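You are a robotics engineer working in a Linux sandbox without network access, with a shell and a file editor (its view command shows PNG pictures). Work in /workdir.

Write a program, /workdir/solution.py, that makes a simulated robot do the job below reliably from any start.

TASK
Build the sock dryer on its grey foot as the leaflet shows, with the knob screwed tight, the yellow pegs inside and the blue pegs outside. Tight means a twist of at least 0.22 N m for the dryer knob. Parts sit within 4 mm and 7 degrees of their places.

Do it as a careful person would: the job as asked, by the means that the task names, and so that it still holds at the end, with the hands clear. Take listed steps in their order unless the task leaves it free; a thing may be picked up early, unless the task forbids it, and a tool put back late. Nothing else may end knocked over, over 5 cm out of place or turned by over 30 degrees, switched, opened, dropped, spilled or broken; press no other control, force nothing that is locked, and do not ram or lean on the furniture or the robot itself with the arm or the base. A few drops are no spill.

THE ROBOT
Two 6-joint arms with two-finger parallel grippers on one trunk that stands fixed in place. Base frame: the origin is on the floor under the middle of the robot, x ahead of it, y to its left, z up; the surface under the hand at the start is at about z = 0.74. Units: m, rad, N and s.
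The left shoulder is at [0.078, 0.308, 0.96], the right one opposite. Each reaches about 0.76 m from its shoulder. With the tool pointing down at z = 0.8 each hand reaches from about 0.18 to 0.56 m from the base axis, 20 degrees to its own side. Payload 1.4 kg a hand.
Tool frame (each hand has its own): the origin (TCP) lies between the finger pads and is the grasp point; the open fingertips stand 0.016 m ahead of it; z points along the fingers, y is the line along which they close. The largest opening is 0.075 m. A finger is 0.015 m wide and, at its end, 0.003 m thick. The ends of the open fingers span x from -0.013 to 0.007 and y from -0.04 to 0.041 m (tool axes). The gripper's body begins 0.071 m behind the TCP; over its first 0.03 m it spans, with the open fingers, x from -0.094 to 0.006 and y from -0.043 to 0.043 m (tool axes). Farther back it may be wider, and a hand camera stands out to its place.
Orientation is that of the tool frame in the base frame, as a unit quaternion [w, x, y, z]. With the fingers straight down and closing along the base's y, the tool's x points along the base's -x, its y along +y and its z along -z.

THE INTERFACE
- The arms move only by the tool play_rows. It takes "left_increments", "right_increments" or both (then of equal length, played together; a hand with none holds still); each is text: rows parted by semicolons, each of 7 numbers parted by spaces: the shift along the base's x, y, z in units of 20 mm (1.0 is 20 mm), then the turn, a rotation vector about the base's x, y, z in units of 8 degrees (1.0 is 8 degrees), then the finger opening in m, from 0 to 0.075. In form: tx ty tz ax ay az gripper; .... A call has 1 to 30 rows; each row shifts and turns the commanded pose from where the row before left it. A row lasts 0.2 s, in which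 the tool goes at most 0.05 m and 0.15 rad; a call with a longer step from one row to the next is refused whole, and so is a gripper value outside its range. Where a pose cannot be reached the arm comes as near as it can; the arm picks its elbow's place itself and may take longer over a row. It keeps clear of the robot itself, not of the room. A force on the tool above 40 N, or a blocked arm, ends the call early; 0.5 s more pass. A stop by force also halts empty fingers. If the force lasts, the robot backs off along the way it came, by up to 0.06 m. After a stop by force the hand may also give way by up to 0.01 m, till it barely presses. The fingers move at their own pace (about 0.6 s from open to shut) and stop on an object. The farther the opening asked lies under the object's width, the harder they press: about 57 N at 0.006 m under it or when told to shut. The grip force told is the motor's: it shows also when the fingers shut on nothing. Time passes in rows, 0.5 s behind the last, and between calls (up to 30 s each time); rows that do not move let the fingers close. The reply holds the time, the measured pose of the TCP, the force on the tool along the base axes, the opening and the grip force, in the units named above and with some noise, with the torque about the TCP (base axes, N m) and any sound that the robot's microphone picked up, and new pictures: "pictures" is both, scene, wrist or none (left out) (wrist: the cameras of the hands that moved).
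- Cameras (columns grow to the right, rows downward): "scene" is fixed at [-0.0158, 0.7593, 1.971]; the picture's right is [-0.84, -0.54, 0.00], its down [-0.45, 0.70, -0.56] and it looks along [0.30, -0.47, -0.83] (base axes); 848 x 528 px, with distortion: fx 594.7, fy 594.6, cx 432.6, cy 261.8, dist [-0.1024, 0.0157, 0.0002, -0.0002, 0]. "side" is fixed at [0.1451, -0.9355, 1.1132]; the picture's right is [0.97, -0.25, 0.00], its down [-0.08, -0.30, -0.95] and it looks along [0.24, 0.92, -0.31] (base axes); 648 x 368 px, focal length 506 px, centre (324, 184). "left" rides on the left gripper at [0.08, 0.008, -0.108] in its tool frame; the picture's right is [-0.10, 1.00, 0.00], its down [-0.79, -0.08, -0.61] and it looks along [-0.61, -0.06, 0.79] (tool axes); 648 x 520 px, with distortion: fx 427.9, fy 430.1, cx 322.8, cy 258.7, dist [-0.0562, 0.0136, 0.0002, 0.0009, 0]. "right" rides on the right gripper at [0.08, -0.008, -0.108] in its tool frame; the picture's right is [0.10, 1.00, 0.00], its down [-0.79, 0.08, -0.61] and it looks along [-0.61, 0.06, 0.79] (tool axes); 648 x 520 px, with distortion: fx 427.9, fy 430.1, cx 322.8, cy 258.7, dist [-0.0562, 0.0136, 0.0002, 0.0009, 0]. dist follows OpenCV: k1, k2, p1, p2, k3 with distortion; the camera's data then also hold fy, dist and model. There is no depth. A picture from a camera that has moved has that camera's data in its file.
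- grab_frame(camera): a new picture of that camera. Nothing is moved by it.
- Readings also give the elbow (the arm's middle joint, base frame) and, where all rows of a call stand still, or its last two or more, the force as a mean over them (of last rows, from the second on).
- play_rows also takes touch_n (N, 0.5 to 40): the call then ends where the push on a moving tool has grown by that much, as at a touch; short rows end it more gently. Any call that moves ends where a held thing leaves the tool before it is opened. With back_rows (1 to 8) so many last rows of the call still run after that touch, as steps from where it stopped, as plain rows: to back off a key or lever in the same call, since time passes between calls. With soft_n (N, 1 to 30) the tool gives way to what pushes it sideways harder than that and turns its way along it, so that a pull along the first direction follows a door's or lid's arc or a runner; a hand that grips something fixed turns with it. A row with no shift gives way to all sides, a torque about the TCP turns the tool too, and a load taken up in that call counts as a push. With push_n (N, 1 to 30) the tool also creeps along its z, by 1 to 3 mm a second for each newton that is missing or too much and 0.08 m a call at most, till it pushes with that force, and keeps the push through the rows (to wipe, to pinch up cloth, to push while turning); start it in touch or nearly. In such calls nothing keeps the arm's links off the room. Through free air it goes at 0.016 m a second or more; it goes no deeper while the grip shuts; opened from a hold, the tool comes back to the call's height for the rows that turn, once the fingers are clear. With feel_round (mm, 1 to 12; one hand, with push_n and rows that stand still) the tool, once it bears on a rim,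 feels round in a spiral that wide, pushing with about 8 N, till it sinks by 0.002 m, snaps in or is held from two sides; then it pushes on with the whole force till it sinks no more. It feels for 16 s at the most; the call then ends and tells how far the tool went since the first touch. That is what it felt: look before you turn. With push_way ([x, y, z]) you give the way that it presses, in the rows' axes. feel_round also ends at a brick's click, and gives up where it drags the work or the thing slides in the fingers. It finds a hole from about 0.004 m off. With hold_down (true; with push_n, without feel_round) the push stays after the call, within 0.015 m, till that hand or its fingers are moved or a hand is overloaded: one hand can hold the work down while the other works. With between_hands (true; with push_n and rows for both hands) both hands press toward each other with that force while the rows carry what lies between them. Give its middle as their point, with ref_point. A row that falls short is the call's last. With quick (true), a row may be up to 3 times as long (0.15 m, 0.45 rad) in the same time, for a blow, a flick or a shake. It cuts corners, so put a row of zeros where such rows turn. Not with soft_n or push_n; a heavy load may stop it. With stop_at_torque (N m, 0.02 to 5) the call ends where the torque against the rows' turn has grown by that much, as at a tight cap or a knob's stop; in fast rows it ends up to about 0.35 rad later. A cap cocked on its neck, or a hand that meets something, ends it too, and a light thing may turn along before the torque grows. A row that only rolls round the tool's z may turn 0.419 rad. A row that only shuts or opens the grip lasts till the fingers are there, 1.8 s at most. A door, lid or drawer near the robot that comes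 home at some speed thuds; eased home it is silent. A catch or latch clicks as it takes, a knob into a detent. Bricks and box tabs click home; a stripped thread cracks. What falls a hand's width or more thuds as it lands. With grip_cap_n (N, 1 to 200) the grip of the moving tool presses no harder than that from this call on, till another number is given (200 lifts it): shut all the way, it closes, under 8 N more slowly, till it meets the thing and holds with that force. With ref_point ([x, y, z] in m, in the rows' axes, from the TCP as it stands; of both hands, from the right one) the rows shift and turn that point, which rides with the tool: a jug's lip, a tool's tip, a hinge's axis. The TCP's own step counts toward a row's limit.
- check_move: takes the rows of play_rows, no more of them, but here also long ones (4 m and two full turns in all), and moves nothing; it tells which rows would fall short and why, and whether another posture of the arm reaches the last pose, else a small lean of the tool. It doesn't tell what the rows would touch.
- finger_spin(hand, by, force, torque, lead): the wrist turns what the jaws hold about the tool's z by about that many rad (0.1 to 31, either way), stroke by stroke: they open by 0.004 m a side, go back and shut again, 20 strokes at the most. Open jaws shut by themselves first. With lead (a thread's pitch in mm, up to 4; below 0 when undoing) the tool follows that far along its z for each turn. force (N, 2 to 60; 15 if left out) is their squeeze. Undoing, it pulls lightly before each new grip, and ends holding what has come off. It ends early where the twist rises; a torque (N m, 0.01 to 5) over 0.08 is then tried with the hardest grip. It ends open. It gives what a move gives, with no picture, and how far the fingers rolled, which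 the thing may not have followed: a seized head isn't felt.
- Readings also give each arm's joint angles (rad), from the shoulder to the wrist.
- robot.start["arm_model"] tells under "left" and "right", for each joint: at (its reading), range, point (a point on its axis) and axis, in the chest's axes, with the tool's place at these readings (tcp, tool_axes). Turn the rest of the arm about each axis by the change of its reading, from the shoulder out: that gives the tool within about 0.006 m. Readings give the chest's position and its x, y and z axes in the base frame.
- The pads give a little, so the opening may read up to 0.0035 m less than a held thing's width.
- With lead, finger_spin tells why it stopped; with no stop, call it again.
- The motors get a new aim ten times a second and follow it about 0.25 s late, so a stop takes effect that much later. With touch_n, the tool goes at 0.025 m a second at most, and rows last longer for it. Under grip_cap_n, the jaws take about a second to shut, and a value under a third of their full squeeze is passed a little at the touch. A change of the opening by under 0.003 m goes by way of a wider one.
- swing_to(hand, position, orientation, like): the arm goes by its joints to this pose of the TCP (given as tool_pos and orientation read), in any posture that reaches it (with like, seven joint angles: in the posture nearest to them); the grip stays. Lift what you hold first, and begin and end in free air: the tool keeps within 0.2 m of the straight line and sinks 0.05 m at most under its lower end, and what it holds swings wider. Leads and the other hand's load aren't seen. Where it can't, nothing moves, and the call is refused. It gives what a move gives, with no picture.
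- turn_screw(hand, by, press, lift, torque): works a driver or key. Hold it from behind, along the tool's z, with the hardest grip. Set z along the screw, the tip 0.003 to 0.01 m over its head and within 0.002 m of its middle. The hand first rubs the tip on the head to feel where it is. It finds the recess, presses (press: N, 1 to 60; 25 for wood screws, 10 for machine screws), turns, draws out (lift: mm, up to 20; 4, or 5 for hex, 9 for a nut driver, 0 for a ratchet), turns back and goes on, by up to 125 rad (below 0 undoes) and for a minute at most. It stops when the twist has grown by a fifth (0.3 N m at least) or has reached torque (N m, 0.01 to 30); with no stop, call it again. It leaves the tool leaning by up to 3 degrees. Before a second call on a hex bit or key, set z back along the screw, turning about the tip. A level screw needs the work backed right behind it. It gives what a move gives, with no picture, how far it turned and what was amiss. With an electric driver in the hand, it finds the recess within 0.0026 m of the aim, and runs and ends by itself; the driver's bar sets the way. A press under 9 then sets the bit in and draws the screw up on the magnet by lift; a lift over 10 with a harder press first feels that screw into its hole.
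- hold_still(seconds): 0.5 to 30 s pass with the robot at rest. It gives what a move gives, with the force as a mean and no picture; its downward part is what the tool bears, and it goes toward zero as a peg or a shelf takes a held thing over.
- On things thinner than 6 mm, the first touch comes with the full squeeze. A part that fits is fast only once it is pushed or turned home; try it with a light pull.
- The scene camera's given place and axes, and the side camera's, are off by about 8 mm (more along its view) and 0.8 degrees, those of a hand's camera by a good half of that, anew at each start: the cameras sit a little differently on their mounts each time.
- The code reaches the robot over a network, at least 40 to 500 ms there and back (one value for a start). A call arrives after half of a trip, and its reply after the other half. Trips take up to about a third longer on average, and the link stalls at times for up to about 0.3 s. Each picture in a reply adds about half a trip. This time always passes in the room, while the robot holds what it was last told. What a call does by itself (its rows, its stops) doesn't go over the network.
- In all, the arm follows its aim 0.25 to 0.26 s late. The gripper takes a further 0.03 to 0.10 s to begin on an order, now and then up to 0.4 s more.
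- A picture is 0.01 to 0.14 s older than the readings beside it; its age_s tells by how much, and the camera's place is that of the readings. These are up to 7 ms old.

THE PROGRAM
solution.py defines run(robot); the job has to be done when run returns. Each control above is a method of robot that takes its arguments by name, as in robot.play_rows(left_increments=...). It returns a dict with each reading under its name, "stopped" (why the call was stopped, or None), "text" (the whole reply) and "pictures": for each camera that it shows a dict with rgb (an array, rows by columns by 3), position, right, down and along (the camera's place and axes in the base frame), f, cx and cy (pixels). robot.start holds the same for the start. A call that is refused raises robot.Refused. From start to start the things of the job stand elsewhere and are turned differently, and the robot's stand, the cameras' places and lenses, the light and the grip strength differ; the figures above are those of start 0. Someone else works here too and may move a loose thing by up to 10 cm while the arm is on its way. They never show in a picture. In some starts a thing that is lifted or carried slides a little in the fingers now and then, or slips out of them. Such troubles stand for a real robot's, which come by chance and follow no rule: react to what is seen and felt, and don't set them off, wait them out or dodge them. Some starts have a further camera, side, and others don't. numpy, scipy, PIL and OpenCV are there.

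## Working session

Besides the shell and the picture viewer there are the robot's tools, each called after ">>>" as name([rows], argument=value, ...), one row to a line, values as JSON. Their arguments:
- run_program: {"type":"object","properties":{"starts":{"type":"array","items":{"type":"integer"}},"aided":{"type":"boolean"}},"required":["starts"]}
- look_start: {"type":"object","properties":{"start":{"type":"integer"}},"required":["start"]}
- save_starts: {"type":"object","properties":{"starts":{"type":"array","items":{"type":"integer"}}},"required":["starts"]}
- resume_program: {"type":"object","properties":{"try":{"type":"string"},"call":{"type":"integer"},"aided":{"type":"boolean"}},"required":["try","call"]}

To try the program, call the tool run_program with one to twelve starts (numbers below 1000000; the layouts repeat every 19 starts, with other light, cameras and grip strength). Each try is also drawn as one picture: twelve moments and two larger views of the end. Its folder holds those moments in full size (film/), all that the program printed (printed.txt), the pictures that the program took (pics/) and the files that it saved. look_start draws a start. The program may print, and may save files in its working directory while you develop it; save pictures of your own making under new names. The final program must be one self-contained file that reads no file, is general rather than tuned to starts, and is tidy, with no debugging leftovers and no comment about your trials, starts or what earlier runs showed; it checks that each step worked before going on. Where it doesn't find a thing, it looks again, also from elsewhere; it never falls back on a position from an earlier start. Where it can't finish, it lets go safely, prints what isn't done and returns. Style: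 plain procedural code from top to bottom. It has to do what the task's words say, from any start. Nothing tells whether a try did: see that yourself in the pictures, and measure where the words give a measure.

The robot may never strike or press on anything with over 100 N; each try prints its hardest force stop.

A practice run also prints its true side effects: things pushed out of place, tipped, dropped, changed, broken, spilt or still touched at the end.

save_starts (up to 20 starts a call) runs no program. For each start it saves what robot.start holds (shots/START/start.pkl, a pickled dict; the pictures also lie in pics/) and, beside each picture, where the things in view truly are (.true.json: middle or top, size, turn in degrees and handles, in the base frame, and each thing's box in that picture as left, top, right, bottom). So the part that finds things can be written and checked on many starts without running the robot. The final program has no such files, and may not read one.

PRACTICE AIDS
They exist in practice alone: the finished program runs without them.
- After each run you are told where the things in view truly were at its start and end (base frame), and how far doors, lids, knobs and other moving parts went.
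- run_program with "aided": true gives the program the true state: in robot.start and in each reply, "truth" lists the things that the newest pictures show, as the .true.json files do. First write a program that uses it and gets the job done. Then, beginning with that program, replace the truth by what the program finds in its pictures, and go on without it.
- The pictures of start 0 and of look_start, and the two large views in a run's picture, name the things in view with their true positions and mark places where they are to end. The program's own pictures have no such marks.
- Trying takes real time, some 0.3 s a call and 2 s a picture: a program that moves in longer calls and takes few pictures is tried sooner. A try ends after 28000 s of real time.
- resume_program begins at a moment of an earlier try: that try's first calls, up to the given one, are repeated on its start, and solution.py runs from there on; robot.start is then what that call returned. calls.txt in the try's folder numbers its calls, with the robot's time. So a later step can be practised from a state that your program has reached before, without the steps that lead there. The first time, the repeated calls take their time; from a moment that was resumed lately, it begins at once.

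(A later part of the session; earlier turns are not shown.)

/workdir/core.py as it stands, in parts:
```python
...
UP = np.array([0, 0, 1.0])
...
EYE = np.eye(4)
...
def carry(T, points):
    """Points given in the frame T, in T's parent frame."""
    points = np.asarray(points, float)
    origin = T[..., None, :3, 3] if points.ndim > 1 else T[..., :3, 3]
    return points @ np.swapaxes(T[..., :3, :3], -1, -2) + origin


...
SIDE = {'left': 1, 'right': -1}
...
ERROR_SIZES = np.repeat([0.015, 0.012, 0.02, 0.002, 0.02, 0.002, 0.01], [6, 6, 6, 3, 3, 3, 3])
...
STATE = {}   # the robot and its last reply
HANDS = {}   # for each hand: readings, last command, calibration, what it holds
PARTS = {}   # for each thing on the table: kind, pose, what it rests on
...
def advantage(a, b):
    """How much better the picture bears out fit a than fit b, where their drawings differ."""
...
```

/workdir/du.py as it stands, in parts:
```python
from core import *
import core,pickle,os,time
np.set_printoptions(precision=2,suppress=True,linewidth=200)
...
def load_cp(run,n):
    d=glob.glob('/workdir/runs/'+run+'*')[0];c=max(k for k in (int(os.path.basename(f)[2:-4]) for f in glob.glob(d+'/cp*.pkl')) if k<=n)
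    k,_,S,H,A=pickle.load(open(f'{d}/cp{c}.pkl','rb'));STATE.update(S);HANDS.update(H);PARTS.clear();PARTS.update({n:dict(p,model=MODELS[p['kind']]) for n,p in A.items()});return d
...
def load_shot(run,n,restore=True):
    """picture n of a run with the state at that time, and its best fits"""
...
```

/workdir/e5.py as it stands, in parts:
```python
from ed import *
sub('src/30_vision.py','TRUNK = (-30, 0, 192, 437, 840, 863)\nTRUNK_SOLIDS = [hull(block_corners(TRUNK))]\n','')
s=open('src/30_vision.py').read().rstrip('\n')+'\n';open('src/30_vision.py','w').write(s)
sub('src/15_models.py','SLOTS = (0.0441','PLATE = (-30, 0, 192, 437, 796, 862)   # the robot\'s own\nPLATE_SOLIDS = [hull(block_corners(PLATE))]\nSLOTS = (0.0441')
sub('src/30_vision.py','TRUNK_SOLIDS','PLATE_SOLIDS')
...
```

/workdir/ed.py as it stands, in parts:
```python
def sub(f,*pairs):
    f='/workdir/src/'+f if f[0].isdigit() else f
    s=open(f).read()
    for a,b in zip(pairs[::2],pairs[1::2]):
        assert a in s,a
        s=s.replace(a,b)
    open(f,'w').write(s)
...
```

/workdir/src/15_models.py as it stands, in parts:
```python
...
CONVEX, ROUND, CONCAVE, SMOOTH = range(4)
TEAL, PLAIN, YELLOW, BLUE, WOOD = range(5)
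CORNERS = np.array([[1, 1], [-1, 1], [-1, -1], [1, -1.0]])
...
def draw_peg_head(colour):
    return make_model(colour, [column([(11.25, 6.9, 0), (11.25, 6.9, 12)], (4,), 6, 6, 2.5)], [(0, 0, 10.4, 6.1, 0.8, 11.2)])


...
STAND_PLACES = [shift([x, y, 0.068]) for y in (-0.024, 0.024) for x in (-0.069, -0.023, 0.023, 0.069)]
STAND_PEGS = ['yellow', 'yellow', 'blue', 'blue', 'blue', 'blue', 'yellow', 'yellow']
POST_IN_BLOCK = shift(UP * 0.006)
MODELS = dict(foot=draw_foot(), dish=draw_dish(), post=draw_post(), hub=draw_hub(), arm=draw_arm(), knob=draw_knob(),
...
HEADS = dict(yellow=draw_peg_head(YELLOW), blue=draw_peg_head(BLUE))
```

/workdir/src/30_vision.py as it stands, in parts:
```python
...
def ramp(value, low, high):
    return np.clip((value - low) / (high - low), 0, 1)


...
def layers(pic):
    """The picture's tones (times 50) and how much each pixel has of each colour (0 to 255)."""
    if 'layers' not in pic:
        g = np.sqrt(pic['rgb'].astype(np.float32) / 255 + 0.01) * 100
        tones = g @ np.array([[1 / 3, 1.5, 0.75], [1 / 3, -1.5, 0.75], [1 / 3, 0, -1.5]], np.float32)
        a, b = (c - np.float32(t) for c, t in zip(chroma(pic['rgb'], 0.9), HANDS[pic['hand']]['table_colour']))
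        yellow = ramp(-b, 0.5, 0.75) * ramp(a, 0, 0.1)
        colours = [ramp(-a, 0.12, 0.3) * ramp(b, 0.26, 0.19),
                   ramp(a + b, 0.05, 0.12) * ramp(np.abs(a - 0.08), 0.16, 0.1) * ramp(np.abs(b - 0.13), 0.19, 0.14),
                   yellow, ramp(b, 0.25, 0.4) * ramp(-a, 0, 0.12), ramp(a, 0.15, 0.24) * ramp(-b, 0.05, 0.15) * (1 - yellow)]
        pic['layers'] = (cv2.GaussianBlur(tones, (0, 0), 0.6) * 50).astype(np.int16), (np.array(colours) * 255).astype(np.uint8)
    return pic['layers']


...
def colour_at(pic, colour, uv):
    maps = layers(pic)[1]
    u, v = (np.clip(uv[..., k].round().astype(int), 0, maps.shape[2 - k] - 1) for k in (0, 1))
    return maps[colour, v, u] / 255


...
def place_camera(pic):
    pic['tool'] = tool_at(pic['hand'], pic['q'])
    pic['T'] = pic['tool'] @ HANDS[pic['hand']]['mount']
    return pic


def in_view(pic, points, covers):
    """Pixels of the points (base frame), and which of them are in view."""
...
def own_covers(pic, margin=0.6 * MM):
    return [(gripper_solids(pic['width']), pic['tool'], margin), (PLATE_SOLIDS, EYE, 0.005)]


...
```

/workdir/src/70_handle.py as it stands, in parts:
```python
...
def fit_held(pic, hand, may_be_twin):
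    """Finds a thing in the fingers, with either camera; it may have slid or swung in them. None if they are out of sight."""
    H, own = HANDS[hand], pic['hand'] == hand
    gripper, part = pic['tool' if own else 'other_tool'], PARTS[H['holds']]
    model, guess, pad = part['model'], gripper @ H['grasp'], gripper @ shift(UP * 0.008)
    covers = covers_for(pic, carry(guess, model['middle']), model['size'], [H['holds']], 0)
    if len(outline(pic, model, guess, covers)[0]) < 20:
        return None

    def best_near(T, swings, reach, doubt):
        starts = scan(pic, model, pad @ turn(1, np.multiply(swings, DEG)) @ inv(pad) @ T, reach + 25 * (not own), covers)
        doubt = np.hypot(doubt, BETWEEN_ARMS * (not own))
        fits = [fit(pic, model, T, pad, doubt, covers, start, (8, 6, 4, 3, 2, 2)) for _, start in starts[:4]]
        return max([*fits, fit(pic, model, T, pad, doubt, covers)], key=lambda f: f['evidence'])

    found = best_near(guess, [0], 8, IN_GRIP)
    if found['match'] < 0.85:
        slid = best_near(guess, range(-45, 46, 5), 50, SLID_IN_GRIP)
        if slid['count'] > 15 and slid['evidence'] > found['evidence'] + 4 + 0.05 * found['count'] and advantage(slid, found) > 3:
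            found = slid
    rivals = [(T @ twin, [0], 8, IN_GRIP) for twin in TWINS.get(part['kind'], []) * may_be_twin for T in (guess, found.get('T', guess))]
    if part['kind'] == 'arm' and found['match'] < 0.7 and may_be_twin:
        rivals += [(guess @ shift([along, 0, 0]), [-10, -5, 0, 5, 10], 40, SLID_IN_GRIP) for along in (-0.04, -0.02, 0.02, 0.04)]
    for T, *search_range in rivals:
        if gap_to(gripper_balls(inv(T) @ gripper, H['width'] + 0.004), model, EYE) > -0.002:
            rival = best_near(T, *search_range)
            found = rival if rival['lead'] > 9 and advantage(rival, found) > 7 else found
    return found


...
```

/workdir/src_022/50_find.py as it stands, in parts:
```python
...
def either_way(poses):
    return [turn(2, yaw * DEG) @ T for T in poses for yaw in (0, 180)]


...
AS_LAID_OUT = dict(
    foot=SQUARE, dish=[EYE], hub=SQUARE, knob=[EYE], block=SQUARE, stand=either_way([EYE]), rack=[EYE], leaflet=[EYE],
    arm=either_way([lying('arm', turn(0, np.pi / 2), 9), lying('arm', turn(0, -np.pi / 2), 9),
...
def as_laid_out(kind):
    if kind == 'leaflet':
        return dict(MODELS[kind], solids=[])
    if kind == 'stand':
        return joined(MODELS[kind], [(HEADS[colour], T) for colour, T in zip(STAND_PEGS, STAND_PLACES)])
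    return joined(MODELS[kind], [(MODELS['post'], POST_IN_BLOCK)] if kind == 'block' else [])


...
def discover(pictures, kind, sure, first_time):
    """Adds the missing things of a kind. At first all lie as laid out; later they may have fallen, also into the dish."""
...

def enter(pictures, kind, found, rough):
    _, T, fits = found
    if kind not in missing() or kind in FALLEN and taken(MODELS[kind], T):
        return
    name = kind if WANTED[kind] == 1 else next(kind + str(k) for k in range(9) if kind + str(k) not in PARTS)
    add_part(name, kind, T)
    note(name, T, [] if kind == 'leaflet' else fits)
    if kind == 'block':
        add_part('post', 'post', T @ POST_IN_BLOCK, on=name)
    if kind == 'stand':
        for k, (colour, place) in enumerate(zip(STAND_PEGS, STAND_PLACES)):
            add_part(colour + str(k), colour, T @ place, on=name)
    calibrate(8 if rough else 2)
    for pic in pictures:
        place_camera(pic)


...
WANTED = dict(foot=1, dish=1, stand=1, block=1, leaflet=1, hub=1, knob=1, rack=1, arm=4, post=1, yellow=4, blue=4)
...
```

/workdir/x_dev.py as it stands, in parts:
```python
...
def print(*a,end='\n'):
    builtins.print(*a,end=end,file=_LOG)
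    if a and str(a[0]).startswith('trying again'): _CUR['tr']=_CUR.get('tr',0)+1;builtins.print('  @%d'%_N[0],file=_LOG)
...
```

```bash
cd /workdir && python - <<'E'
from ed import sub
sub('src/70_handle.py',"""        if slid['count'] > 15 and slid['evidence'] > found['evidence'] + 4 + 0.05 * found['count'] and advantage(slid, found) > 3:
""","""        better = slid['evidence'] > found['evidence'] + 4 + 0.05 * found['count'] and slid['lead'] > found['lead'] + 3
        if better and slid['count'] > 15 and advantage(slid, found) > -2:
""","found = rival if rival['lead'] > 9 and advantage(rival, found) > 7 else found","found = rival if rival['lead'] > max(found['lead'], 0) + 9 and advantage(rival, found) > 0 else found")
E
python build.py x_dev.py;(OMP_NUM_THREADS=1 python t75.py 1 runs/022_start* > d1.txt 2>&1 & OMP_NUM_THREADS=1 python t75.py 2 runs/021_start* > d2.txt 2>&1; wait); cat d1.txt d2.txt; cat src/20_move.py
```

```text
2801 lines
022_start72 301 arm2 True True [ 95.  -2.  10.  -3. 179.  -1.] 0.87 [ 0. -2. -0. -0. -0.  0.] 0.78 adv 8.6
022_start74 423 post True True [-0.  6. -6. -0. -0.  1.] 0.90 [-0.  9. -1.  3.  0.  1.] 0.77 adv 5.1
022_start74 523 arm0 True True [-37.  -9.  -1.   1.  -0.   5.] 0.86 [0. 1. 0. 0. 0. 0.] 0.69 adv 11.3
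022_start76 347 knob True False [ 3.  2. -1.  2. -4. -0.] 0.56 [ 0.  0.  0.  1. -1. -0.] 0.48 adv 4.5
022_start76 505 yellow1 True False [ 0. -0. -0. -0.  3.  0.] 0.81 [-0. -0. -0.  0. -1.  0.] 0.78 adv 9.7
897
021_start58 101 post True False [ 1. 10. -3.  4. -0. -1.] 0.79 [-1.  0. -0.  0.  0. -0.] 0.67 adv 3.1
021_start66 253 arm3 True True [  95.    0.   10.    3. -179.   -3.] 0.98 [ 0. -1.  0.  1.  0.  1.] 0.80 adv 5.5
840


# ---------------------------------------------------------------- moving the hands

OPEN = 0.075
FELL_SHORT = 'the arm fell short'
PLAY = 0.0032
STICTION = np.array([4.5e-3 + PLAY, 9e-3, 8e-3, 7e-3, 7e-3, 6.5e-3])
STIFFNESS = np.array([80, 80, 80, 10, 10, 10.0])
MID_POSTURE = np.array([0.3, 0.3, 1.7, 1.1, 1.57, 0])
# joint zeros, joint gains, joint terms that only turn the tool, tool shift and turn, base shift and turn
ERROR_SIZES = np.repeat([0.015, 0.012, 0.02, 0.002, 0.02, 0.002, 0.01], [6, 6, 6, 3, 3, 3, 3])
CAMERA_MOUNT = {'left': delta([0.0797, 0.0078, -0.1070, -0.4966, -0.5471, 1.6008]),
                'right': delta([0.0799, -0.0076, -0.1077, -0.5338, -0.4835, 1.4153])}

STATE = {}   # the robot and its last reply
HANDS = {}   # for each hand: readings, last command, calibration, what it holds
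PARTS = {}   # for each thing on the table: kind, pose, what it rests on


def read_pose(reply, hand):
    w, *v = reply[hand + '_orientation']
    return delta(np.r_[reply[hand + '_tool_pos'], 2 * np.arctan2(norm(v), w) * unit(v)])


def tool_at(hand, q, errors=None):
    """Where the tool truly is when the joints read q. ERROR_SIZES lists the terms."""
    e = HANDS[hand]['errors'] if errors is None else errors
    q = q + e[:6] + e[6:12] * (q - MID_POSTURE)
    T, turned = links(hand, np.array([q, q + e[12:18]]))[3]
    base = delta(e[24:30])
    T[..., :3, :3] = base[:3, :3] @ turned[..., :3, :3]
    T[..., :3, 3] += base[:3, 3]
    return T @ delta(e[18:24])


def joints_for(hand, T, rounds=3):
    """What the joints read when the tool truly is at T."""
    read = T @ inv(tool(hand)) @ links(hand, HANDS[hand]['q'])[3]
    for _ in range(rounds - 1):
        read = read @ inv(tool_at(hand, joints(hand, read))) @ T
    return joints(hand, read)


def tool(hand):
    return tool_at(hand, HANDS[hand]['q'])


def take_reading(hand, read):
    """The first joint has play: the arm follows its motor only once that is taken up."""
    H = HANDS[hand]
    H['motors'] = read
    H['q'] = np.r_[np.clip(H['turned_at'], read[0] - PLAY, read[0] + PLAY), read[1:]]
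    H['turned_at'] = H['q'][0]
    if H['holds']:
        PARTS[H['holds']]['T'] = tool(hand) @ H['grasp']


def take_reply(reply):
    STATE['reply'] = reply
    for hand, H in HANDS.items():
        read = joints(hand, read_pose(reply, hand))
        take_reading(hand, read if np.isfinite(read).all() else np.delete(reply[hand + '_joint angles'], 2))
        H['width'] = reply[hand + '_gripper_width']


def set_up(robot):
    PARTS.clear()
    STATE.clear()
    STATE.update(robot=robot, sightings=[], absent=[], lost_at=np.array([0.35, 0, 0]), random=np.random.default_rng(1))
    for hand in SIDE:
        HANDS[hand] = dict(sent=read_pose(robot.start, hand), sag=np.array([1, -2.5, -2.5, 0, 1, 1]) * 1e-3,
                           turned_at=robot.start[hand + '_joint angles'][0], errors=np.zeros(len(ERROR_SIZES)),
                           mount=CAMERA_MOUNT[hand], opening=OPEN, holds=None, place=None)
    take_reply(robot.start)


def commands(hand, path, idle):
    """Poses to command so that the sticky joints follow the path, and each joint's last direction."""
    H = HANDS[hand]
    lead = np.zeros(6) if idle else (joints(hand, H['sent']) - H['q'] - H['sag']) / STICTION
    lead = np.clip(np.nan_to_num(lead), -1, 1)
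    aims = []
    for before, q in zip([H['q'], *path], path):
        lead = np.clip(lead + (q - before) / 1e-3, -1, 1)
        aims.append(q + H['sag'] + STICTION * lead)
    return links(hand, np.clip(aims, LOWEST + 0.005, HIGHEST - 0.005))[3], lead


def rows_between(poses, openings):
    steps = [np.r_[b[:3, 3] - a[:3, 3], twist(b @ inv(a))[3:]] for a, b in zip(poses, poses[1:])]
    return np.c_[np.array(steps) / np.repeat([0.02, 8 * DEG], 3), openings]


def send(poses, **options):
    """Plays the commanded poses of one or both hands; returns why the robot stopped, or None."""
    tables = {h: rows_between([HANDS[h]['sent'], *P], [HANDS[h]['opening']] * len(P)) for h, P in poses.items()}
    size = np.max([np.maximum(norm(t[:, :3]) / 2.4, norm(t[:, 3:6]) / 1.05) for t in tables.values()], 0)
    pieces = size.astype(int) + 1
    for t in tables.values():
        t[:, :6] /= pieces[:, None]
    tables = {h: np.repeat(t, pieces, 0) for h, t in tables.items()}
    for first in range(0, pieces.sum(), 30):
        rows = {h + '_increments': ';'.join(' '.join('%.5f' % v for v in row) for row in t[first:first + 30])
                for h, t in tables.items()}
        reply = STATE['robot'].play_rows(pictures='none', **rows, **options)
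        take_reply(reply)
        stopped = reply['stopped'] or 'out of reach' in reply['text'] and FELL_SHORT
        for hand, t in tables.items():
            H = HANDS[hand]
            for row in t[first:first + 30]:
                H['sent'] = shift(H['sent'][:3, 3] + 0.02 * row[:3]) @ delta(np.r_[0, 0, 0, 8 * DEG * row[3:6]]) @ shift(-H['sent'][:3, 3]) @ H['sent']
            if stopped:
                H['sent'] = read_pose(reply, hand) if reply['stopped'] else links(hand, H['q'] + H['sag'])[3]
        for hand, H in HANDS.items():
            if has_slipped(hand):
                raise Trouble('the %s slipped out of the %s hand' % (H['holds'], hand))
        if stopped:
            return stopped
    return None


def has_slipped(hand):
    H = HANDS[hand]
    return H['holds'] and H['opening'] == 0 and H['width'] < H['slips_at']


def follow(paths, free=True, **options):
    """Follows joint paths, one row a point. In free air it learns how far the joints sag."""
    count = max(len(path) for path in paths.values())
    plans = {h: commands(h, [*path, *[path[-1]] * (count - len(path))], False) for h, path in paths.items()}
    for hand, path in paths.items():
        swing = np.r_[HANDS[hand]['q'][0], np.array(path)[:, 0]]
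        moving = np.nonzero(np.abs(np.diff(swing)) > 1e-6)[0]
        turns = np.nonzero(np.diff(np.sign(np.diff(swing)[moving])))[0]
        HANDS[hand]['turned_at'] = swing[moving[turns[-1] + 1] if len(turns) else 0]
    stopped = send({h: plan[0] for h, plan in plans.items()}, **options)
    if free and not stopped:
        for hand, (_, lead) in plans.items():
            miss = np.clip(paths[hand][-1] - HANDS[hand]['q'], -0.015, 0.015)
            HANDS[hand]['sag'] = np.clip(HANDS[hand]['sag'] + 0.5 * miss * (np.abs(lead) > 0.9), -0.035, 0.035)
    return stopped


def paced(hand, corners, step=0.035):
    """A joint path through the corners, in rows that start and end gently."""
    corners = np.array(corners)
    fine = np.vstack([np.linspace(a, b, 8, endpoint=False) for a, b in zip(corners, corners[1:])] + [corners[-1]])
    moves = rows_between(links(hand, fine)[3], np.zeros(len(fine) - 1))
    cost = np.max([norm(moves[:, :3]) * 0.02 / step, norm(moves[:, 3:6]) * 1.15,
                   np.abs(np.diff(fine, axis=0)).max(1) / 0.16], 0)
    clock = np.r_[0, np.cumsum(cost + 1e-9)]
    rows = int(clock[-1]) + 3
    speed = np.minimum(np.minimum(np.arange(rows) + 1, 0.6 * (rows - np.arange(rows))), 2.0)
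    times = np.cumsum(speed) / speed.sum() * clock[-1]
    return np.array([np.interp(times, clock, fine[:, j]) for j in range(6)]).T


def straight(hand, goal, start=None, step=0.01):
    """Joint angles along the straight line to the goal."""
    start = tool(hand) if start is None else start
    way = twist(inv(start) @ goal)
    count = int(max(norm(way[:3]) / step, norm(way[3:]) / 0.08)) + 1
    return joints_for(hand, np.array([start @ delta(way * s) for s in np.linspace(0, 1, count + 1)]))


def slide_to(hand, goal, step=0.012, free=True):
    """Moves the tool along a straight line."""
    path = straight(hand, goal)
    if slack(path[1:]).min() < -0.02:
        raise Trouble('out of reach')
    make_way(hand, path)
    return follow({hand: paced(hand, path, step)}, free)


def settle(hand, goal, within=0.7 * MM, tip=(0, 0, 0), tries=4):
    """Nudges the tool till the point tip (tool frame) is where the goal puts it."""
    for _ in range(tries):
        now = tool(hand)
        if norm(carry(now, tip) - carry(goal, tip)) < within and norm(twist(inv(now) @ goal)[3:]) < 0.6 * DEG:
            return
        path = straight(hand, goal, step=0.004)[1:]
        if slack(path).min() < -0.02:
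            raise Trouble('out of reach')
        if follow({hand: [*path, path[-1]]}):
            return


def lead_for(hand, force, point):
    """How far the aims must lead the soft joints for the tool to push at that point with this force."""
    T = tool_at(hand, HANDS[hand]['q'] + np.vstack([np.zeros(6), np.eye(6) * 1e-5]))
    moves = carry(T[1:] @ inv(T[0]), point) - point
    return moves @ force / 1e-5 / STIFFNESS


def relax(hand, opening=None):
    """Takes the arm's push off whatever it touches; then sets the fingers, if an opening is given."""
    rest = commands(hand, [HANDS[hand]['q']], True)[0]
    send({hand: rest})
    if opening is not None:
        fingers(hand, opening)


def fingers(hand, opening, **options):
    HANDS[hand]['opening'] = float(np.clip(opening, 0, OPEN))
    send({hand: [HANDS[hand]['sent']]}, **options)
```

```bash
cd /workdir && python -c "
import cv2,numpy as np
I=[cv2.imread('runs/022_start%d/film.png'%s)[600:,:640] for s in (71,73,77,80)]
cv2.imwrite('v/a.png',np.vstack([np.hstack(I[:2]),np.hstack(I[2:])]))"; ls runs/022_start71 runs/022_start71/film | grep -v -E '^(f0|o0|cp)'
```

```text
runs/022_start71:
calls.txt
film
film.png
log.txt
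pics
printed.txt
solution.py
texts.txt

runs/022_start71/film:
00_0s.png
01_76s.png
02_119s.png
03_169s.png
04_239s.png
05_346s.png
06_537s.png
07_746s.png
08_971s.png
09_1139s.png
10_1332s.png
11_1544s.png
```

View /workdir/v/a.png

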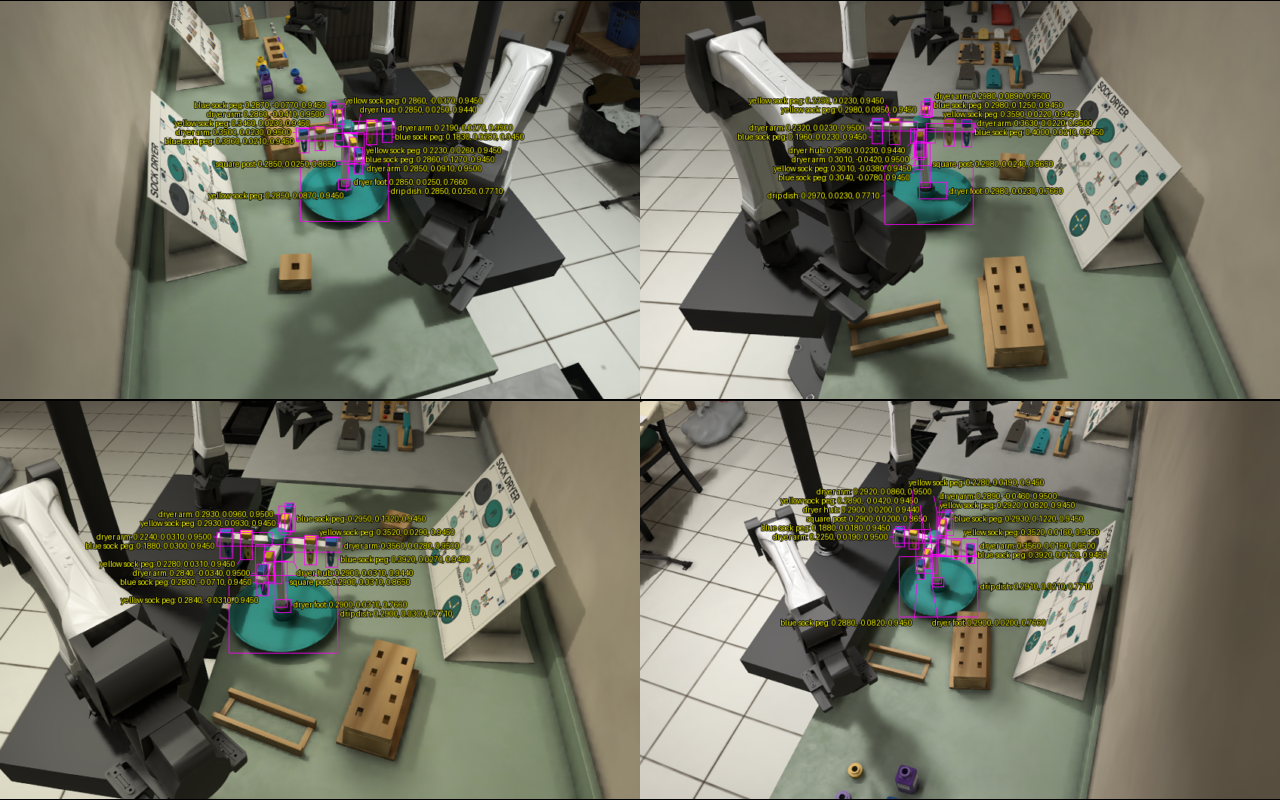

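View /workdir/start0/pics/000_scene.png

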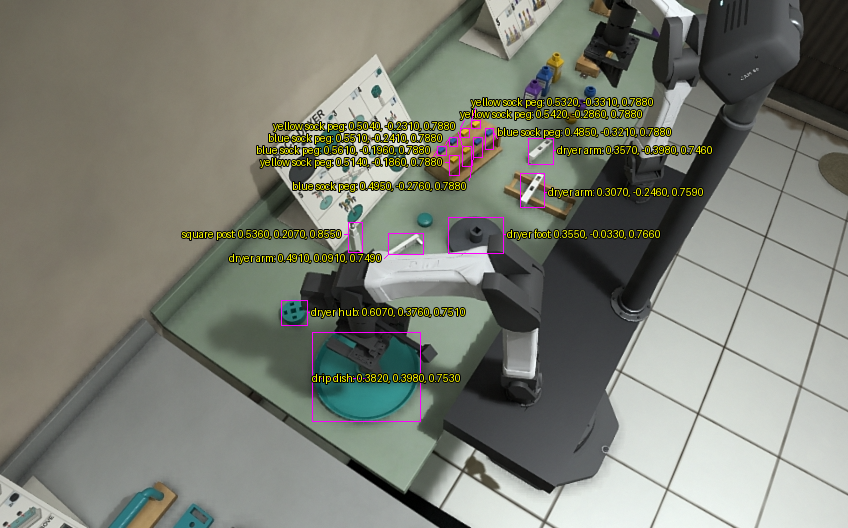

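```bash
cd /workdir && python - <<'E'
from ed import sub
sub('src/15_models.py',"TEAL, PLAIN, YELLOW, BLUE, WOOD = range(5)","TEAL, PLAIN, YELLOW, BLUE, WOOD, YELLOW_OR_BLUE = range(6)",
"STAND_PEGS = ['yellow', 'yellow', 'blue', 'blue', 'blue', 'blue', 'yellow', 'yellow']\n","")
sub('src/30_vision.py',"""        yellow = ramp(-b, 0.5, 0.75) * ramp(a, 0, 0.1)
        colours = [ramp(-a, 0.12, 0.3) * ramp(b, 0.26, 0.19),
                   ramp(a + b, 0.05, 0.12) * ramp(np.abs(a - 0.08), 0.16, 0.1) * ramp(np.abs(b - 0.13), 0.19, 0.14),
                   yellow, ramp(b, 0.25, 0.4) * ramp(-a, 0, 0.12), ramp(a, 0.15, 0.24) * ramp(-b, 0.05, 0.15) * (1 - yellow)]
""","""        teal = ramp(-a, 0.12, 0.3) * ramp(b, 0.26, 0.19)
        plain = ramp(a + b, 0.05, 0.12) * ramp(np.abs(a - 0.08), 0.16, 0.1) * ramp(np.abs(b - 0.13), 0.19, 0.14)
        yellow = ramp(-b, 0.5, 0.75) * ramp(a, 0, 0.1)
        blue = ramp(b, 0.25, 0.4) * ramp(-a, 0, 0.12)
        wood = ramp(a, 0.15, 0.24) * ramp(-b, 0.05, 0.15) * (1 - yellow)
        colours = [teal, plain, yellow, blue, wood, np.maximum(yellow, blue)]
""")
sub('src/50_find.py',"[(HEADS[colour], T) for colour, T in zip(STAND_PEGS, STAND_PLACES)]","[(draw_peg_head(YELLOW_OR_BLUE), T) for T in STAND_PLACES]",
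"stand=either_way([EYE]), ","stand=either_way([EYE]), ",
"""def enter(pictures, kind, found, rough):""","""def peg_colours(fits):
    \"\"\"The colour of the peg in each hole of the stand: the four yellowest heads are yellow.\"\"\"
    heads = carry(np.array(STAND_PLACES), UP * 0.009)
    yellowness = np.zeros(len(heads))
    for pic, found in fits:
        if found['score'] > 0.4:
            uv, seen = in_view(pic, carry(found['T'], heads), own_covers(pic))
            yellowness += found['score'] * seen * (colour_at(pic, YELLOW, uv) - colour_at(pic, BLUE, uv))
    return ['yellow' if rank < WANTED['yellow'] else 'blue' for rank in np.argsort(np.argsort(-yellowness))]


def enter(pictures, kind, found, rough):""",
"zip(STAND_PEGS, STAND_PLACES)):","zip(peg_colours(fits), STAND_PLACES)):")
sub('du.py',"from core import *","from core import *\nSTAND_PEGS=['yellow','yellow','blue','blue','blue','blue','yellow','yellow']")
E
python build.py x_dev.py; cat > t76.py <<'E'
from du import *
import sys,io,contextlib
_pc=core.peg_colours
def pc(fits):
    heads=carry(np.array(STAND_PLACES),UP*.009);y=0
    for pic,f in fits:
        if f['score']>.4:
            uv,seen=in_view(pic,carry(f['T'],heads),own_covers(pic));y=y+f['score']*seen*(colour_at(pic,YELLOW,uv)-colour_at(pic,BLUE,uv))
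    c=_pc(fits);print(''.join(k[0] for k in c),y.round(1),[int(f['score']*100) for _,f in fits],end=' ');return c
core.peg_colours=pc
for d in sys.argv[1:]:
    run=d.split('/')[1];N=sorted(int(f[-8:-4]) for f in glob.glob(d+'/f00*.pkl'))[1:11]
    load_cp(run,min(int(os.path.basename(f)[2:-4]) for f in glob.glob(d+'/cp*.pkl')));ref={n:p['T'] for n,p in PARTS.items()}
    P=[load_shot(run,n,False)[0] for n in N];PARTS.clear();STATE.update(sightings=[],absent=[])
    for h in SIDE: HANDS[h]['errors']=np.zeros(len(ERROR_SIZES))
    print(run,end=' ');P=[place_camera(p) for p in P]
    for k in('foot','dish','stand'): discover(P,k,.65,True)
    print(((PARTS['stand']['T']-ref['stand'])[:3,3]*1e3).round() if 'stand' in PARTS else 'NO STAND',flush=True)
E
(OMP_NUM_THREADS=1 python t76.py runs/022_start* > d1.txt 2>&1 & OMP_NUM_THREADS=1 python t76.py runs/021_start* > d2.txt 2>&1; wait); cat d1.txt d2.txt
```

```text
2813 lines
022_start70 yybbbbyy [ 2.4  3.3 -1.7 -1.6 -3.2 -3.2  1.7  2.5] [80, 79, 76, 81, 92] [ 1. -1.  0.]
022_start71 yybbbbyy [ 2.9  2.8 -2.1 -2.2 -1.4 -2.8  3.6  2.9] [67, 72, 69, 69, 75] [-1.  3.  0.]
022_start72 yybbbbyy [ 1.4  2.1 -3.6 -2.9 -1.4 -2.2  2.2  2.9] [75, 67, 73, 68, 72] [ 0. -2. -0.]
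022_start73 yybbbbyy [ 2.3  2.3 -0.8 -0.8 -2.3 -1.5  0.8  0.8] [79, 77, 70] [ 3.  1. -0.]
022_start74 yybbbbyy [ 1.7  3.  -3.  -1.5 -1.5 -3.   2.2  2.2] [76, 72, 73, 75] [ 3. -6.  0.]
022_start75 yybbbbyy [ 1.7  2.5 -3.4 -2.6 -1.7 -1.7  4.3  4.2] [83, 87, 81, 86, 90, 83] [0. 1. 0.]
022_start76 yybbbbyy [ 1.3  2.1 -4.3 -2.1 -2.  -3.5  4.3  2.2] [67, 67, 65, 70, 75, 80] [ 1. -0.  0.]
022_start77 yybbbbyy [ 4.1  1.6 -2.4 -1.7 -4.1 -3.2  1.6  2.4] [78, 76, 81, 87, 81] [ 0.  2. -0.]
022_start78 yybbbbyy [ 2.6  2.5 -4.1 -3.2 -1.7 -2.5  4.1  3.2] [80, 77, 87, 75, 89] [-0.  2. -0.]
022_start79 yybbbbyy [ 2.2  2.1 -1.4 -2.7 -2.2 -2.2  2.   2.7] [67, 73, 69, 60, 79] [-1.  1.  0.]
022_start80 yybbbbyy [ 3.1  3.1 -3.8 -3.  -2.3 -2.3  3.   3.8] [73, 79, 73, 80, 70] [-2.  1. -0.]
022_start81 yybbbbyy [ 0.7  2.3 -2.3 -2.3 -1.6 -2.3  2.3  2.3] [73, 81, 78] [ 2.  0. -0.]
021_start58 yybbbbyy [ 4.1  2.4 -2.4 -2.5 -4.1 -3.3  2.4  2.5] [79, 82, 87, 81, 83] [-1.  1. -0.]
021_start59 yybbbbyy [ 2.3  3.  -2.3 -3.2 -2.4 -2.3  3.   3.2] [76, 78, 88, 75, 69] [-1.  1.  0.]
021_start60 yybbbbyy [ 3.   2.2 -1.6 -2.3 -3.  -2.3  2.3  2.3] [75, 79, 73, 73, 79] [-1.  1. -0.]
021_start61 yybbbbyy [ 3.7  2.9 -2.3 -2.3 -2.9 -3.   3.   2.3] [71, 75, 73, 81, 67] [-3.  0.  0.]
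021_start62 yybbbbyy [ 2.3  2.3 -1.5 -1.5 -2.3 -2.3  2.3  1.5] [70, 75, 86] [ 2.  1. -0.]
021_start63 yybbbbyy [ 2.3  2.3 -1.6 -0.8 -1.6 -3.1  0.8  0.8] [82, 76, 74, 73] [ 0.  1. -0.]
021_start64 yybbbbyy [ 2.6  2.6 -1.6 -2.5 -2.6 -2.6  2.5  2.5] [82, 88, 86, 81] [ 1.  0. -0.]
021_start65 yybbbbyy [ 2.6  4.2 -2.4 -2.4 -2.5 -3.4  3.4  3.3] [82, 84, 88, 86, 76] [ 1.  2. -0.]
021_start66 yybbbbyy [ 2.2  1.8 -2.2 -2.2 -2.2 -2.1  0.9  0.7] [73, 67, 74, 71] [ 0. -0. -0.]
021_start67 yybbbbyy [ 2.3  2.4 -3.1 -3.1 -2.4 -2.4  3.1  3.1] [78, 80, 77, 77] [ 1.  1. -0.]
021_start68 yybbbbyy [ 1.6  1.6 -1.6 -0.8 -1.6 -1.6  0.8  0.8] [78, 83] [-1.  5. -0.]
021_start69 yybbbbyy [ 3.   3.  -3.  -2.2 -1.5 -3.   3.   2.6] [73, 72, 76, 73, 71] [-1. -3. -0.]
```

```bash
cd /workdir && cat src/10_geom.py src/35_calibrate.py
```

```text
"""Builds the sock dryer: dish, post, hub, arms, knob, yellow pegs, blue pegs.

Parts are found with the hand cameras by fitting edge models to the pictures.
Poses are 4x4 matrices in the base frame, in metres; the part drawings are in millimetres.
"""
import itertools

import itertools

import cv2
import numpy as np
from scipy.spatial import ConvexHull

cv2.setNumThreads(1)

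TABLE = 0.74
MM = 0.001
DEG = np.pi / 180
UP = np.array([0, 0, 1.0])
NONE = np.zeros(3)
EYE = np.eye(4)


class Trouble(Exception):
    """A step did not work out; the caller may try it another way."""


# ---------------------------------------------------------------- poses

def norm(v):
    return np.linalg.norm(v, axis=-1)


def unit(v):
    v = np.asarray(v, float)
    return v / np.maximum(norm(v), 1e-12)[..., None]


def shift(x, y=None, z=None):
    p = np.asarray(x, float) if y is None else np.stack(np.broadcast_arrays(x, y, z), -1)
    T = np.zeros(p.shape[:-1] + (4, 4)) + EYE
    T[..., :3, 3] = p
    return T


def turn(axis, angle):
    T = np.zeros(np.shape(angle) + (4, 4)) + EYE
    i, j = (axis + 1) % 3, (axis + 2) % 3
    T[..., i, i] = T[..., j, j] = np.cos(angle)
    T[..., j, i] = np.sin(angle)
    T[..., i, j] = -np.sin(angle)
    return T


def frame(x_axis, y_axis, z_axis, origin):
    T = np.eye(4)
    T[:3] = np.array([x_axis, y_axis, z_axis, origin]).T
    return T


def inv(T):
    out = np.zeros(T.shape) + EYE
    out[..., :3, :3] = np.swapaxes(T[..., :3, :3], -1, -2)
    out[..., :3, 3:] = -out[..., :3, :3] @ T[..., :3, 3:]
    return out


def carry(T, points):
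    """Points given in the frame T, in T's parent frame."""
    points = np.asarray(points, float)
    origin = T[..., None, :3, 3] if points.ndim > 1 else T[..., :3, 3]
    return points @ np.swapaxes(T[..., :3, :3], -1, -2) + origin


def delta(x):
    """The pose with the shift x[:3] and the rotation vector x[3:]."""
    T = np.eye(4)
    T[:3, :3] = cv2.Rodrigues(np.array(x[3:6], float))[0]
    T[:3, 3] = x[:3]
    return T


def twist(T):
    """The reverse of delta."""
    R = T[:3, :3]
    v = 0.5 * np.array([R[2, 1] - R[1, 2], R[0, 2] - R[2, 0], R[1, 0] - R[0, 1]])
    sine, cosine = norm(v), 0.5 * (np.trace(R) - 1)
    if cosine < -0.9:
        return np.r_[T[:3, 3], cv2.Rodrigues(np.ascontiguousarray(R))[0].ravel()]
    return np.r_[T[:3, 3], v * (np.arctan2(sine, cosine) / sine if sine > 1e-9 else 1)]


def blend(A, B, share):
    """The pose that lies this share of the way from A to B."""
    return A @ delta(share * twist(inv(A) @ B))


def heading(T):
    return np.arctan2(T[1, 0], T[0, 0])


def wrap(angle, period=2 * np.pi):
    return (angle + period / 2) % period - period / 2


def pointing(position, yaw, lean):
    """A tool pose with the fingers down, leaning toward the direction yaw."""
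    return shift(position) @ turn(2, yaw) @ turn(1, np.pi - np.asarray(lean))


# ---------------------------------------------------------------- the robot's arms

SIDE = {'left': 1, 'right': -1}
OTHER = {'left': 'right', 'right': 'left'}
LOWEST = np.array([-2.583, -1.536, 0.035, -1.536, 0.035, -2.059])
HIGHEST = np.array([3.019, 2.059, 3.054, 1.536, 3.107, 2.059])
WRIST_TO_TCP = shift(0.0444, 0, 0.1661)


def shoulder(hand):
    return np.array([0.06, 0.3 * SIDE[hand], 0.96])


def links(hand, q):
    """Frames of the upper arm, forearm, wrist link and tool at the joint angles q."""
    s = SIDE[hand]
    upper = shift(shoulder(hand)) @ turn(2, -s * q[..., 0]) @ shift([0.02, 0, 0]) @ turn(1, q[..., 1])
    fore = upper @ shift([0, 0, 0.264]) @ turn(1, q[..., 2])
    wrist = fore @ shift([-0.06, 0, 0.245]) @ turn(1, q[..., 3])
    tool = wrist @ shift([0, 0, 0.0741]) @ turn(0, -s * (q[..., 4] - np.pi / 2)) @ turn(2, -s * q[..., 5])
    return upper, fore, wrist, tool @ WRIST_TO_TCP


def joints(hand, T):
    """Joint angles for the tool poses T; NaN where the arm is too short."""
    s = SIDE[hand]
    w = carry(T, -WRIST_TO_TCP[:3, 3]) - shoulder(hand)
    swing = np.arctan2(w[..., 1], w[..., 0])
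    L = turn(2, -swing) @ T
    pitch = np.arctan2(L[..., 0, 2], L[..., 2, 2]) % (2 * np.pi)
    tilt = -np.arcsin(np.clip(L[..., 1, 2], -1, 1))
    M = turn(0, -tilt) @ turn(1, -pitch) @ L
    u = np.hypot(w[..., 0], w[..., 1]) - 0.02 - 0.0741 * np.sin(pitch)
    v = w[..., 2] - 0.0741 * np.cos(pitch)
    a, b = 0.264, np.hypot(0.245, 0.06)
    cosine = (u * u + v * v - a * a - b * b) / (2 * a * b)
    bend = np.arccos(np.where(np.abs(cosine) < 1, cosine, np.nan))
    q2 = np.arctan2(u, v) - np.arctan2(b * np.sin(bend), a + b * cosine)
    q3 = bend + np.arctan2(0.06, 0.245)
    roll = np.arctan2(M[..., 1, 0], M[..., 0, 0])
    return np.stack([-s * swing, q2, q3, pitch - q2 - q3, np.pi / 2 - s * tilt, -s * roll], -1)


def slack(q):
    """How far the joints are from their limits and from a stretched or folded arm, in rad."""
    room = np.minimum(q - LOWEST, HIGHEST - q).min(-1)
    room = np.minimum(room, np.minimum(0.5 * (q[..., 2] - 0.55), 1.3 - np.abs(q[..., 4] - np.pi / 2)))
    return np.nan_to_num(room, nan=-9)


# ---------------------------------------------------------------- calibrating the arms on things at rest
# Each thing at rest has a mark. All sightings of all marks give the arms' errors and the marks' poses together.

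ON_TABLE = np.array([0.05, 0.05, 0.0003, 0.003, 0.003, 0.5])
SIGHTING_NOISE = np.diag(np.repeat([0.0005, 0.003], 3) ** 2)


def middle_of(part):
    return carry(part['T'], part['model']['middle'])


def error_about(point, T, reference):
    """Shift and turn (base axes, about the point) that take the reference pose to T."""
    return twist(shift(-point) @ T @ inv(reference) @ shift(point))


def set_pose(name, T):
    """Moves a thing together with all that rests on it."""
    change = T @ inv(PARTS[name]['T'])
    PARTS[name]['T'] = T
    for other, part in PARTS.items():
        if part['on'] == name:
            set_pose(other, change @ part['T'])


def new_mark(name, doubt=ON_TABLE):
    part = PARTS[name]
    part['mark'] = dict(T=part['T'], first=part['T'], middle=middle_of(part), doubt=doubt)


def sensitivity(hand, q, point):
    """How a point that rides with the tool shifts and turns with each of the arm's errors."""
    errors, T = HANDS[hand]['errors'], tool_at(hand, q)
    return np.array([error_about(point, tool_at(hand, q, errors + e), T) for e in np.diag(ERROR_SIZES) * 1e-3]).T / 1e-3


def add_sighting(pic, mark, found):
    STATE['sightings'].append(dict(
        hand=pic['hand'], q=pic['q'], seen=inv(pic['tool']) @ found['unbiased'], mark=mark,
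        weight=np.linalg.inv(np.linalg.inv(found['information']) + SIGHTING_NOISE),
        slope=sensitivity(pic['hand'], pic['q'], mark['middle'])))


def error_prior(hand):
    """Errors count in units of their usual size; together they leave the TCP near its reading."""
    if 'prior' not in HANDS[hand]:
        places = [(0.3, 0.3, 0.8), (0.5, 0.3, 0.8), (0.35, 0.05, 0.8), (0.3, 0.1, 1.0), (0.3, 0.4, 0.95)]
        postures = [joints(hand, pointing(np.multiply(p, [1, SIDE[hand], 1]), 0, 0.1)) for p in places]
        slopes = np.vstack([sensitivity(hand, q, tool_at(hand, q)[:3, 3])[:3] for q in postures]) / 0.007
        HANDS[hand]['prior'] = np.eye(len(ERROR_SIZES)) + slopes.T @ slopes
    return HANDS[hand]['prior']


def calibrate(rounds=2):
    """Robust least squares over all sightings."""
    marks = list({id(s['mark']): s['mark'] for s in STATE['sightings']}.values())
    n = len(ERROR_SIZES)
    columns = {'left': np.arange(n), 'right': np.arange(n, 2 * n)}
    columns.update({id(mark): 2 * n + 6 * k + np.arange(6) for k, mark in enumerate(marks)})
    for _ in range(rounds):
        H, g = np.zeros((2 * n + 6 * len(marks),) * 2), np.zeros(2 * n + 6 * len(marks))
        terms = [(columns[h], np.eye(n), error_prior(h), HANDS[h]['errors'] / ERROR_SIZES) for h in SIDE]
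        terms += [(columns[id(m)], np.eye(6), np.diag(m['doubt'] ** -2), error_about(m['middle'], m['T'], m['first']))
                  for m in marks]
        for hand in SIDE:
            own = [s for s in STATE['sightings'] if s['hand'] == hand]
            for s, T in zip(own, tool_at(hand, np.reshape([s['q'] for s in own], (-1, 6)))):
                miss = error_about(s['mark']['middle'], T @ s['seen'], s['mark']['T'])
                s['miss'] = np.sqrt(miss @ s['weight'] @ miss)
                terms.append((np.r_[columns[hand], columns[id(s['mark'])]], np.c_[s['slope'], -np.eye(6)],
                              s['weight'] / (1 + (s['miss'] / 4) ** 2), miss))
        for at, J, weight, miss in terms:
            H[np.ix_(at, at)] += J.T @ weight @ J
            g[at] -= J.T @ weight @ miss
        step = np.linalg.solve(H, g)
        for hand in SIDE:
            HANDS[hand]['errors'] = HANDS[hand]['errors'] + step[columns[hand]] * ERROR_SIZES
        for m in marks:
            m['T'] = shift(m['middle']) @ delta(step[columns[id(m)]]) @ shift(-m['middle']) @ m['T']
    for name, part in PARTS.items():
        if part['mark']:
            set_pose(name, part['mark']['T'])
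    for hand, H in HANDS.items():
        take_reading(hand, H['motors'])
```

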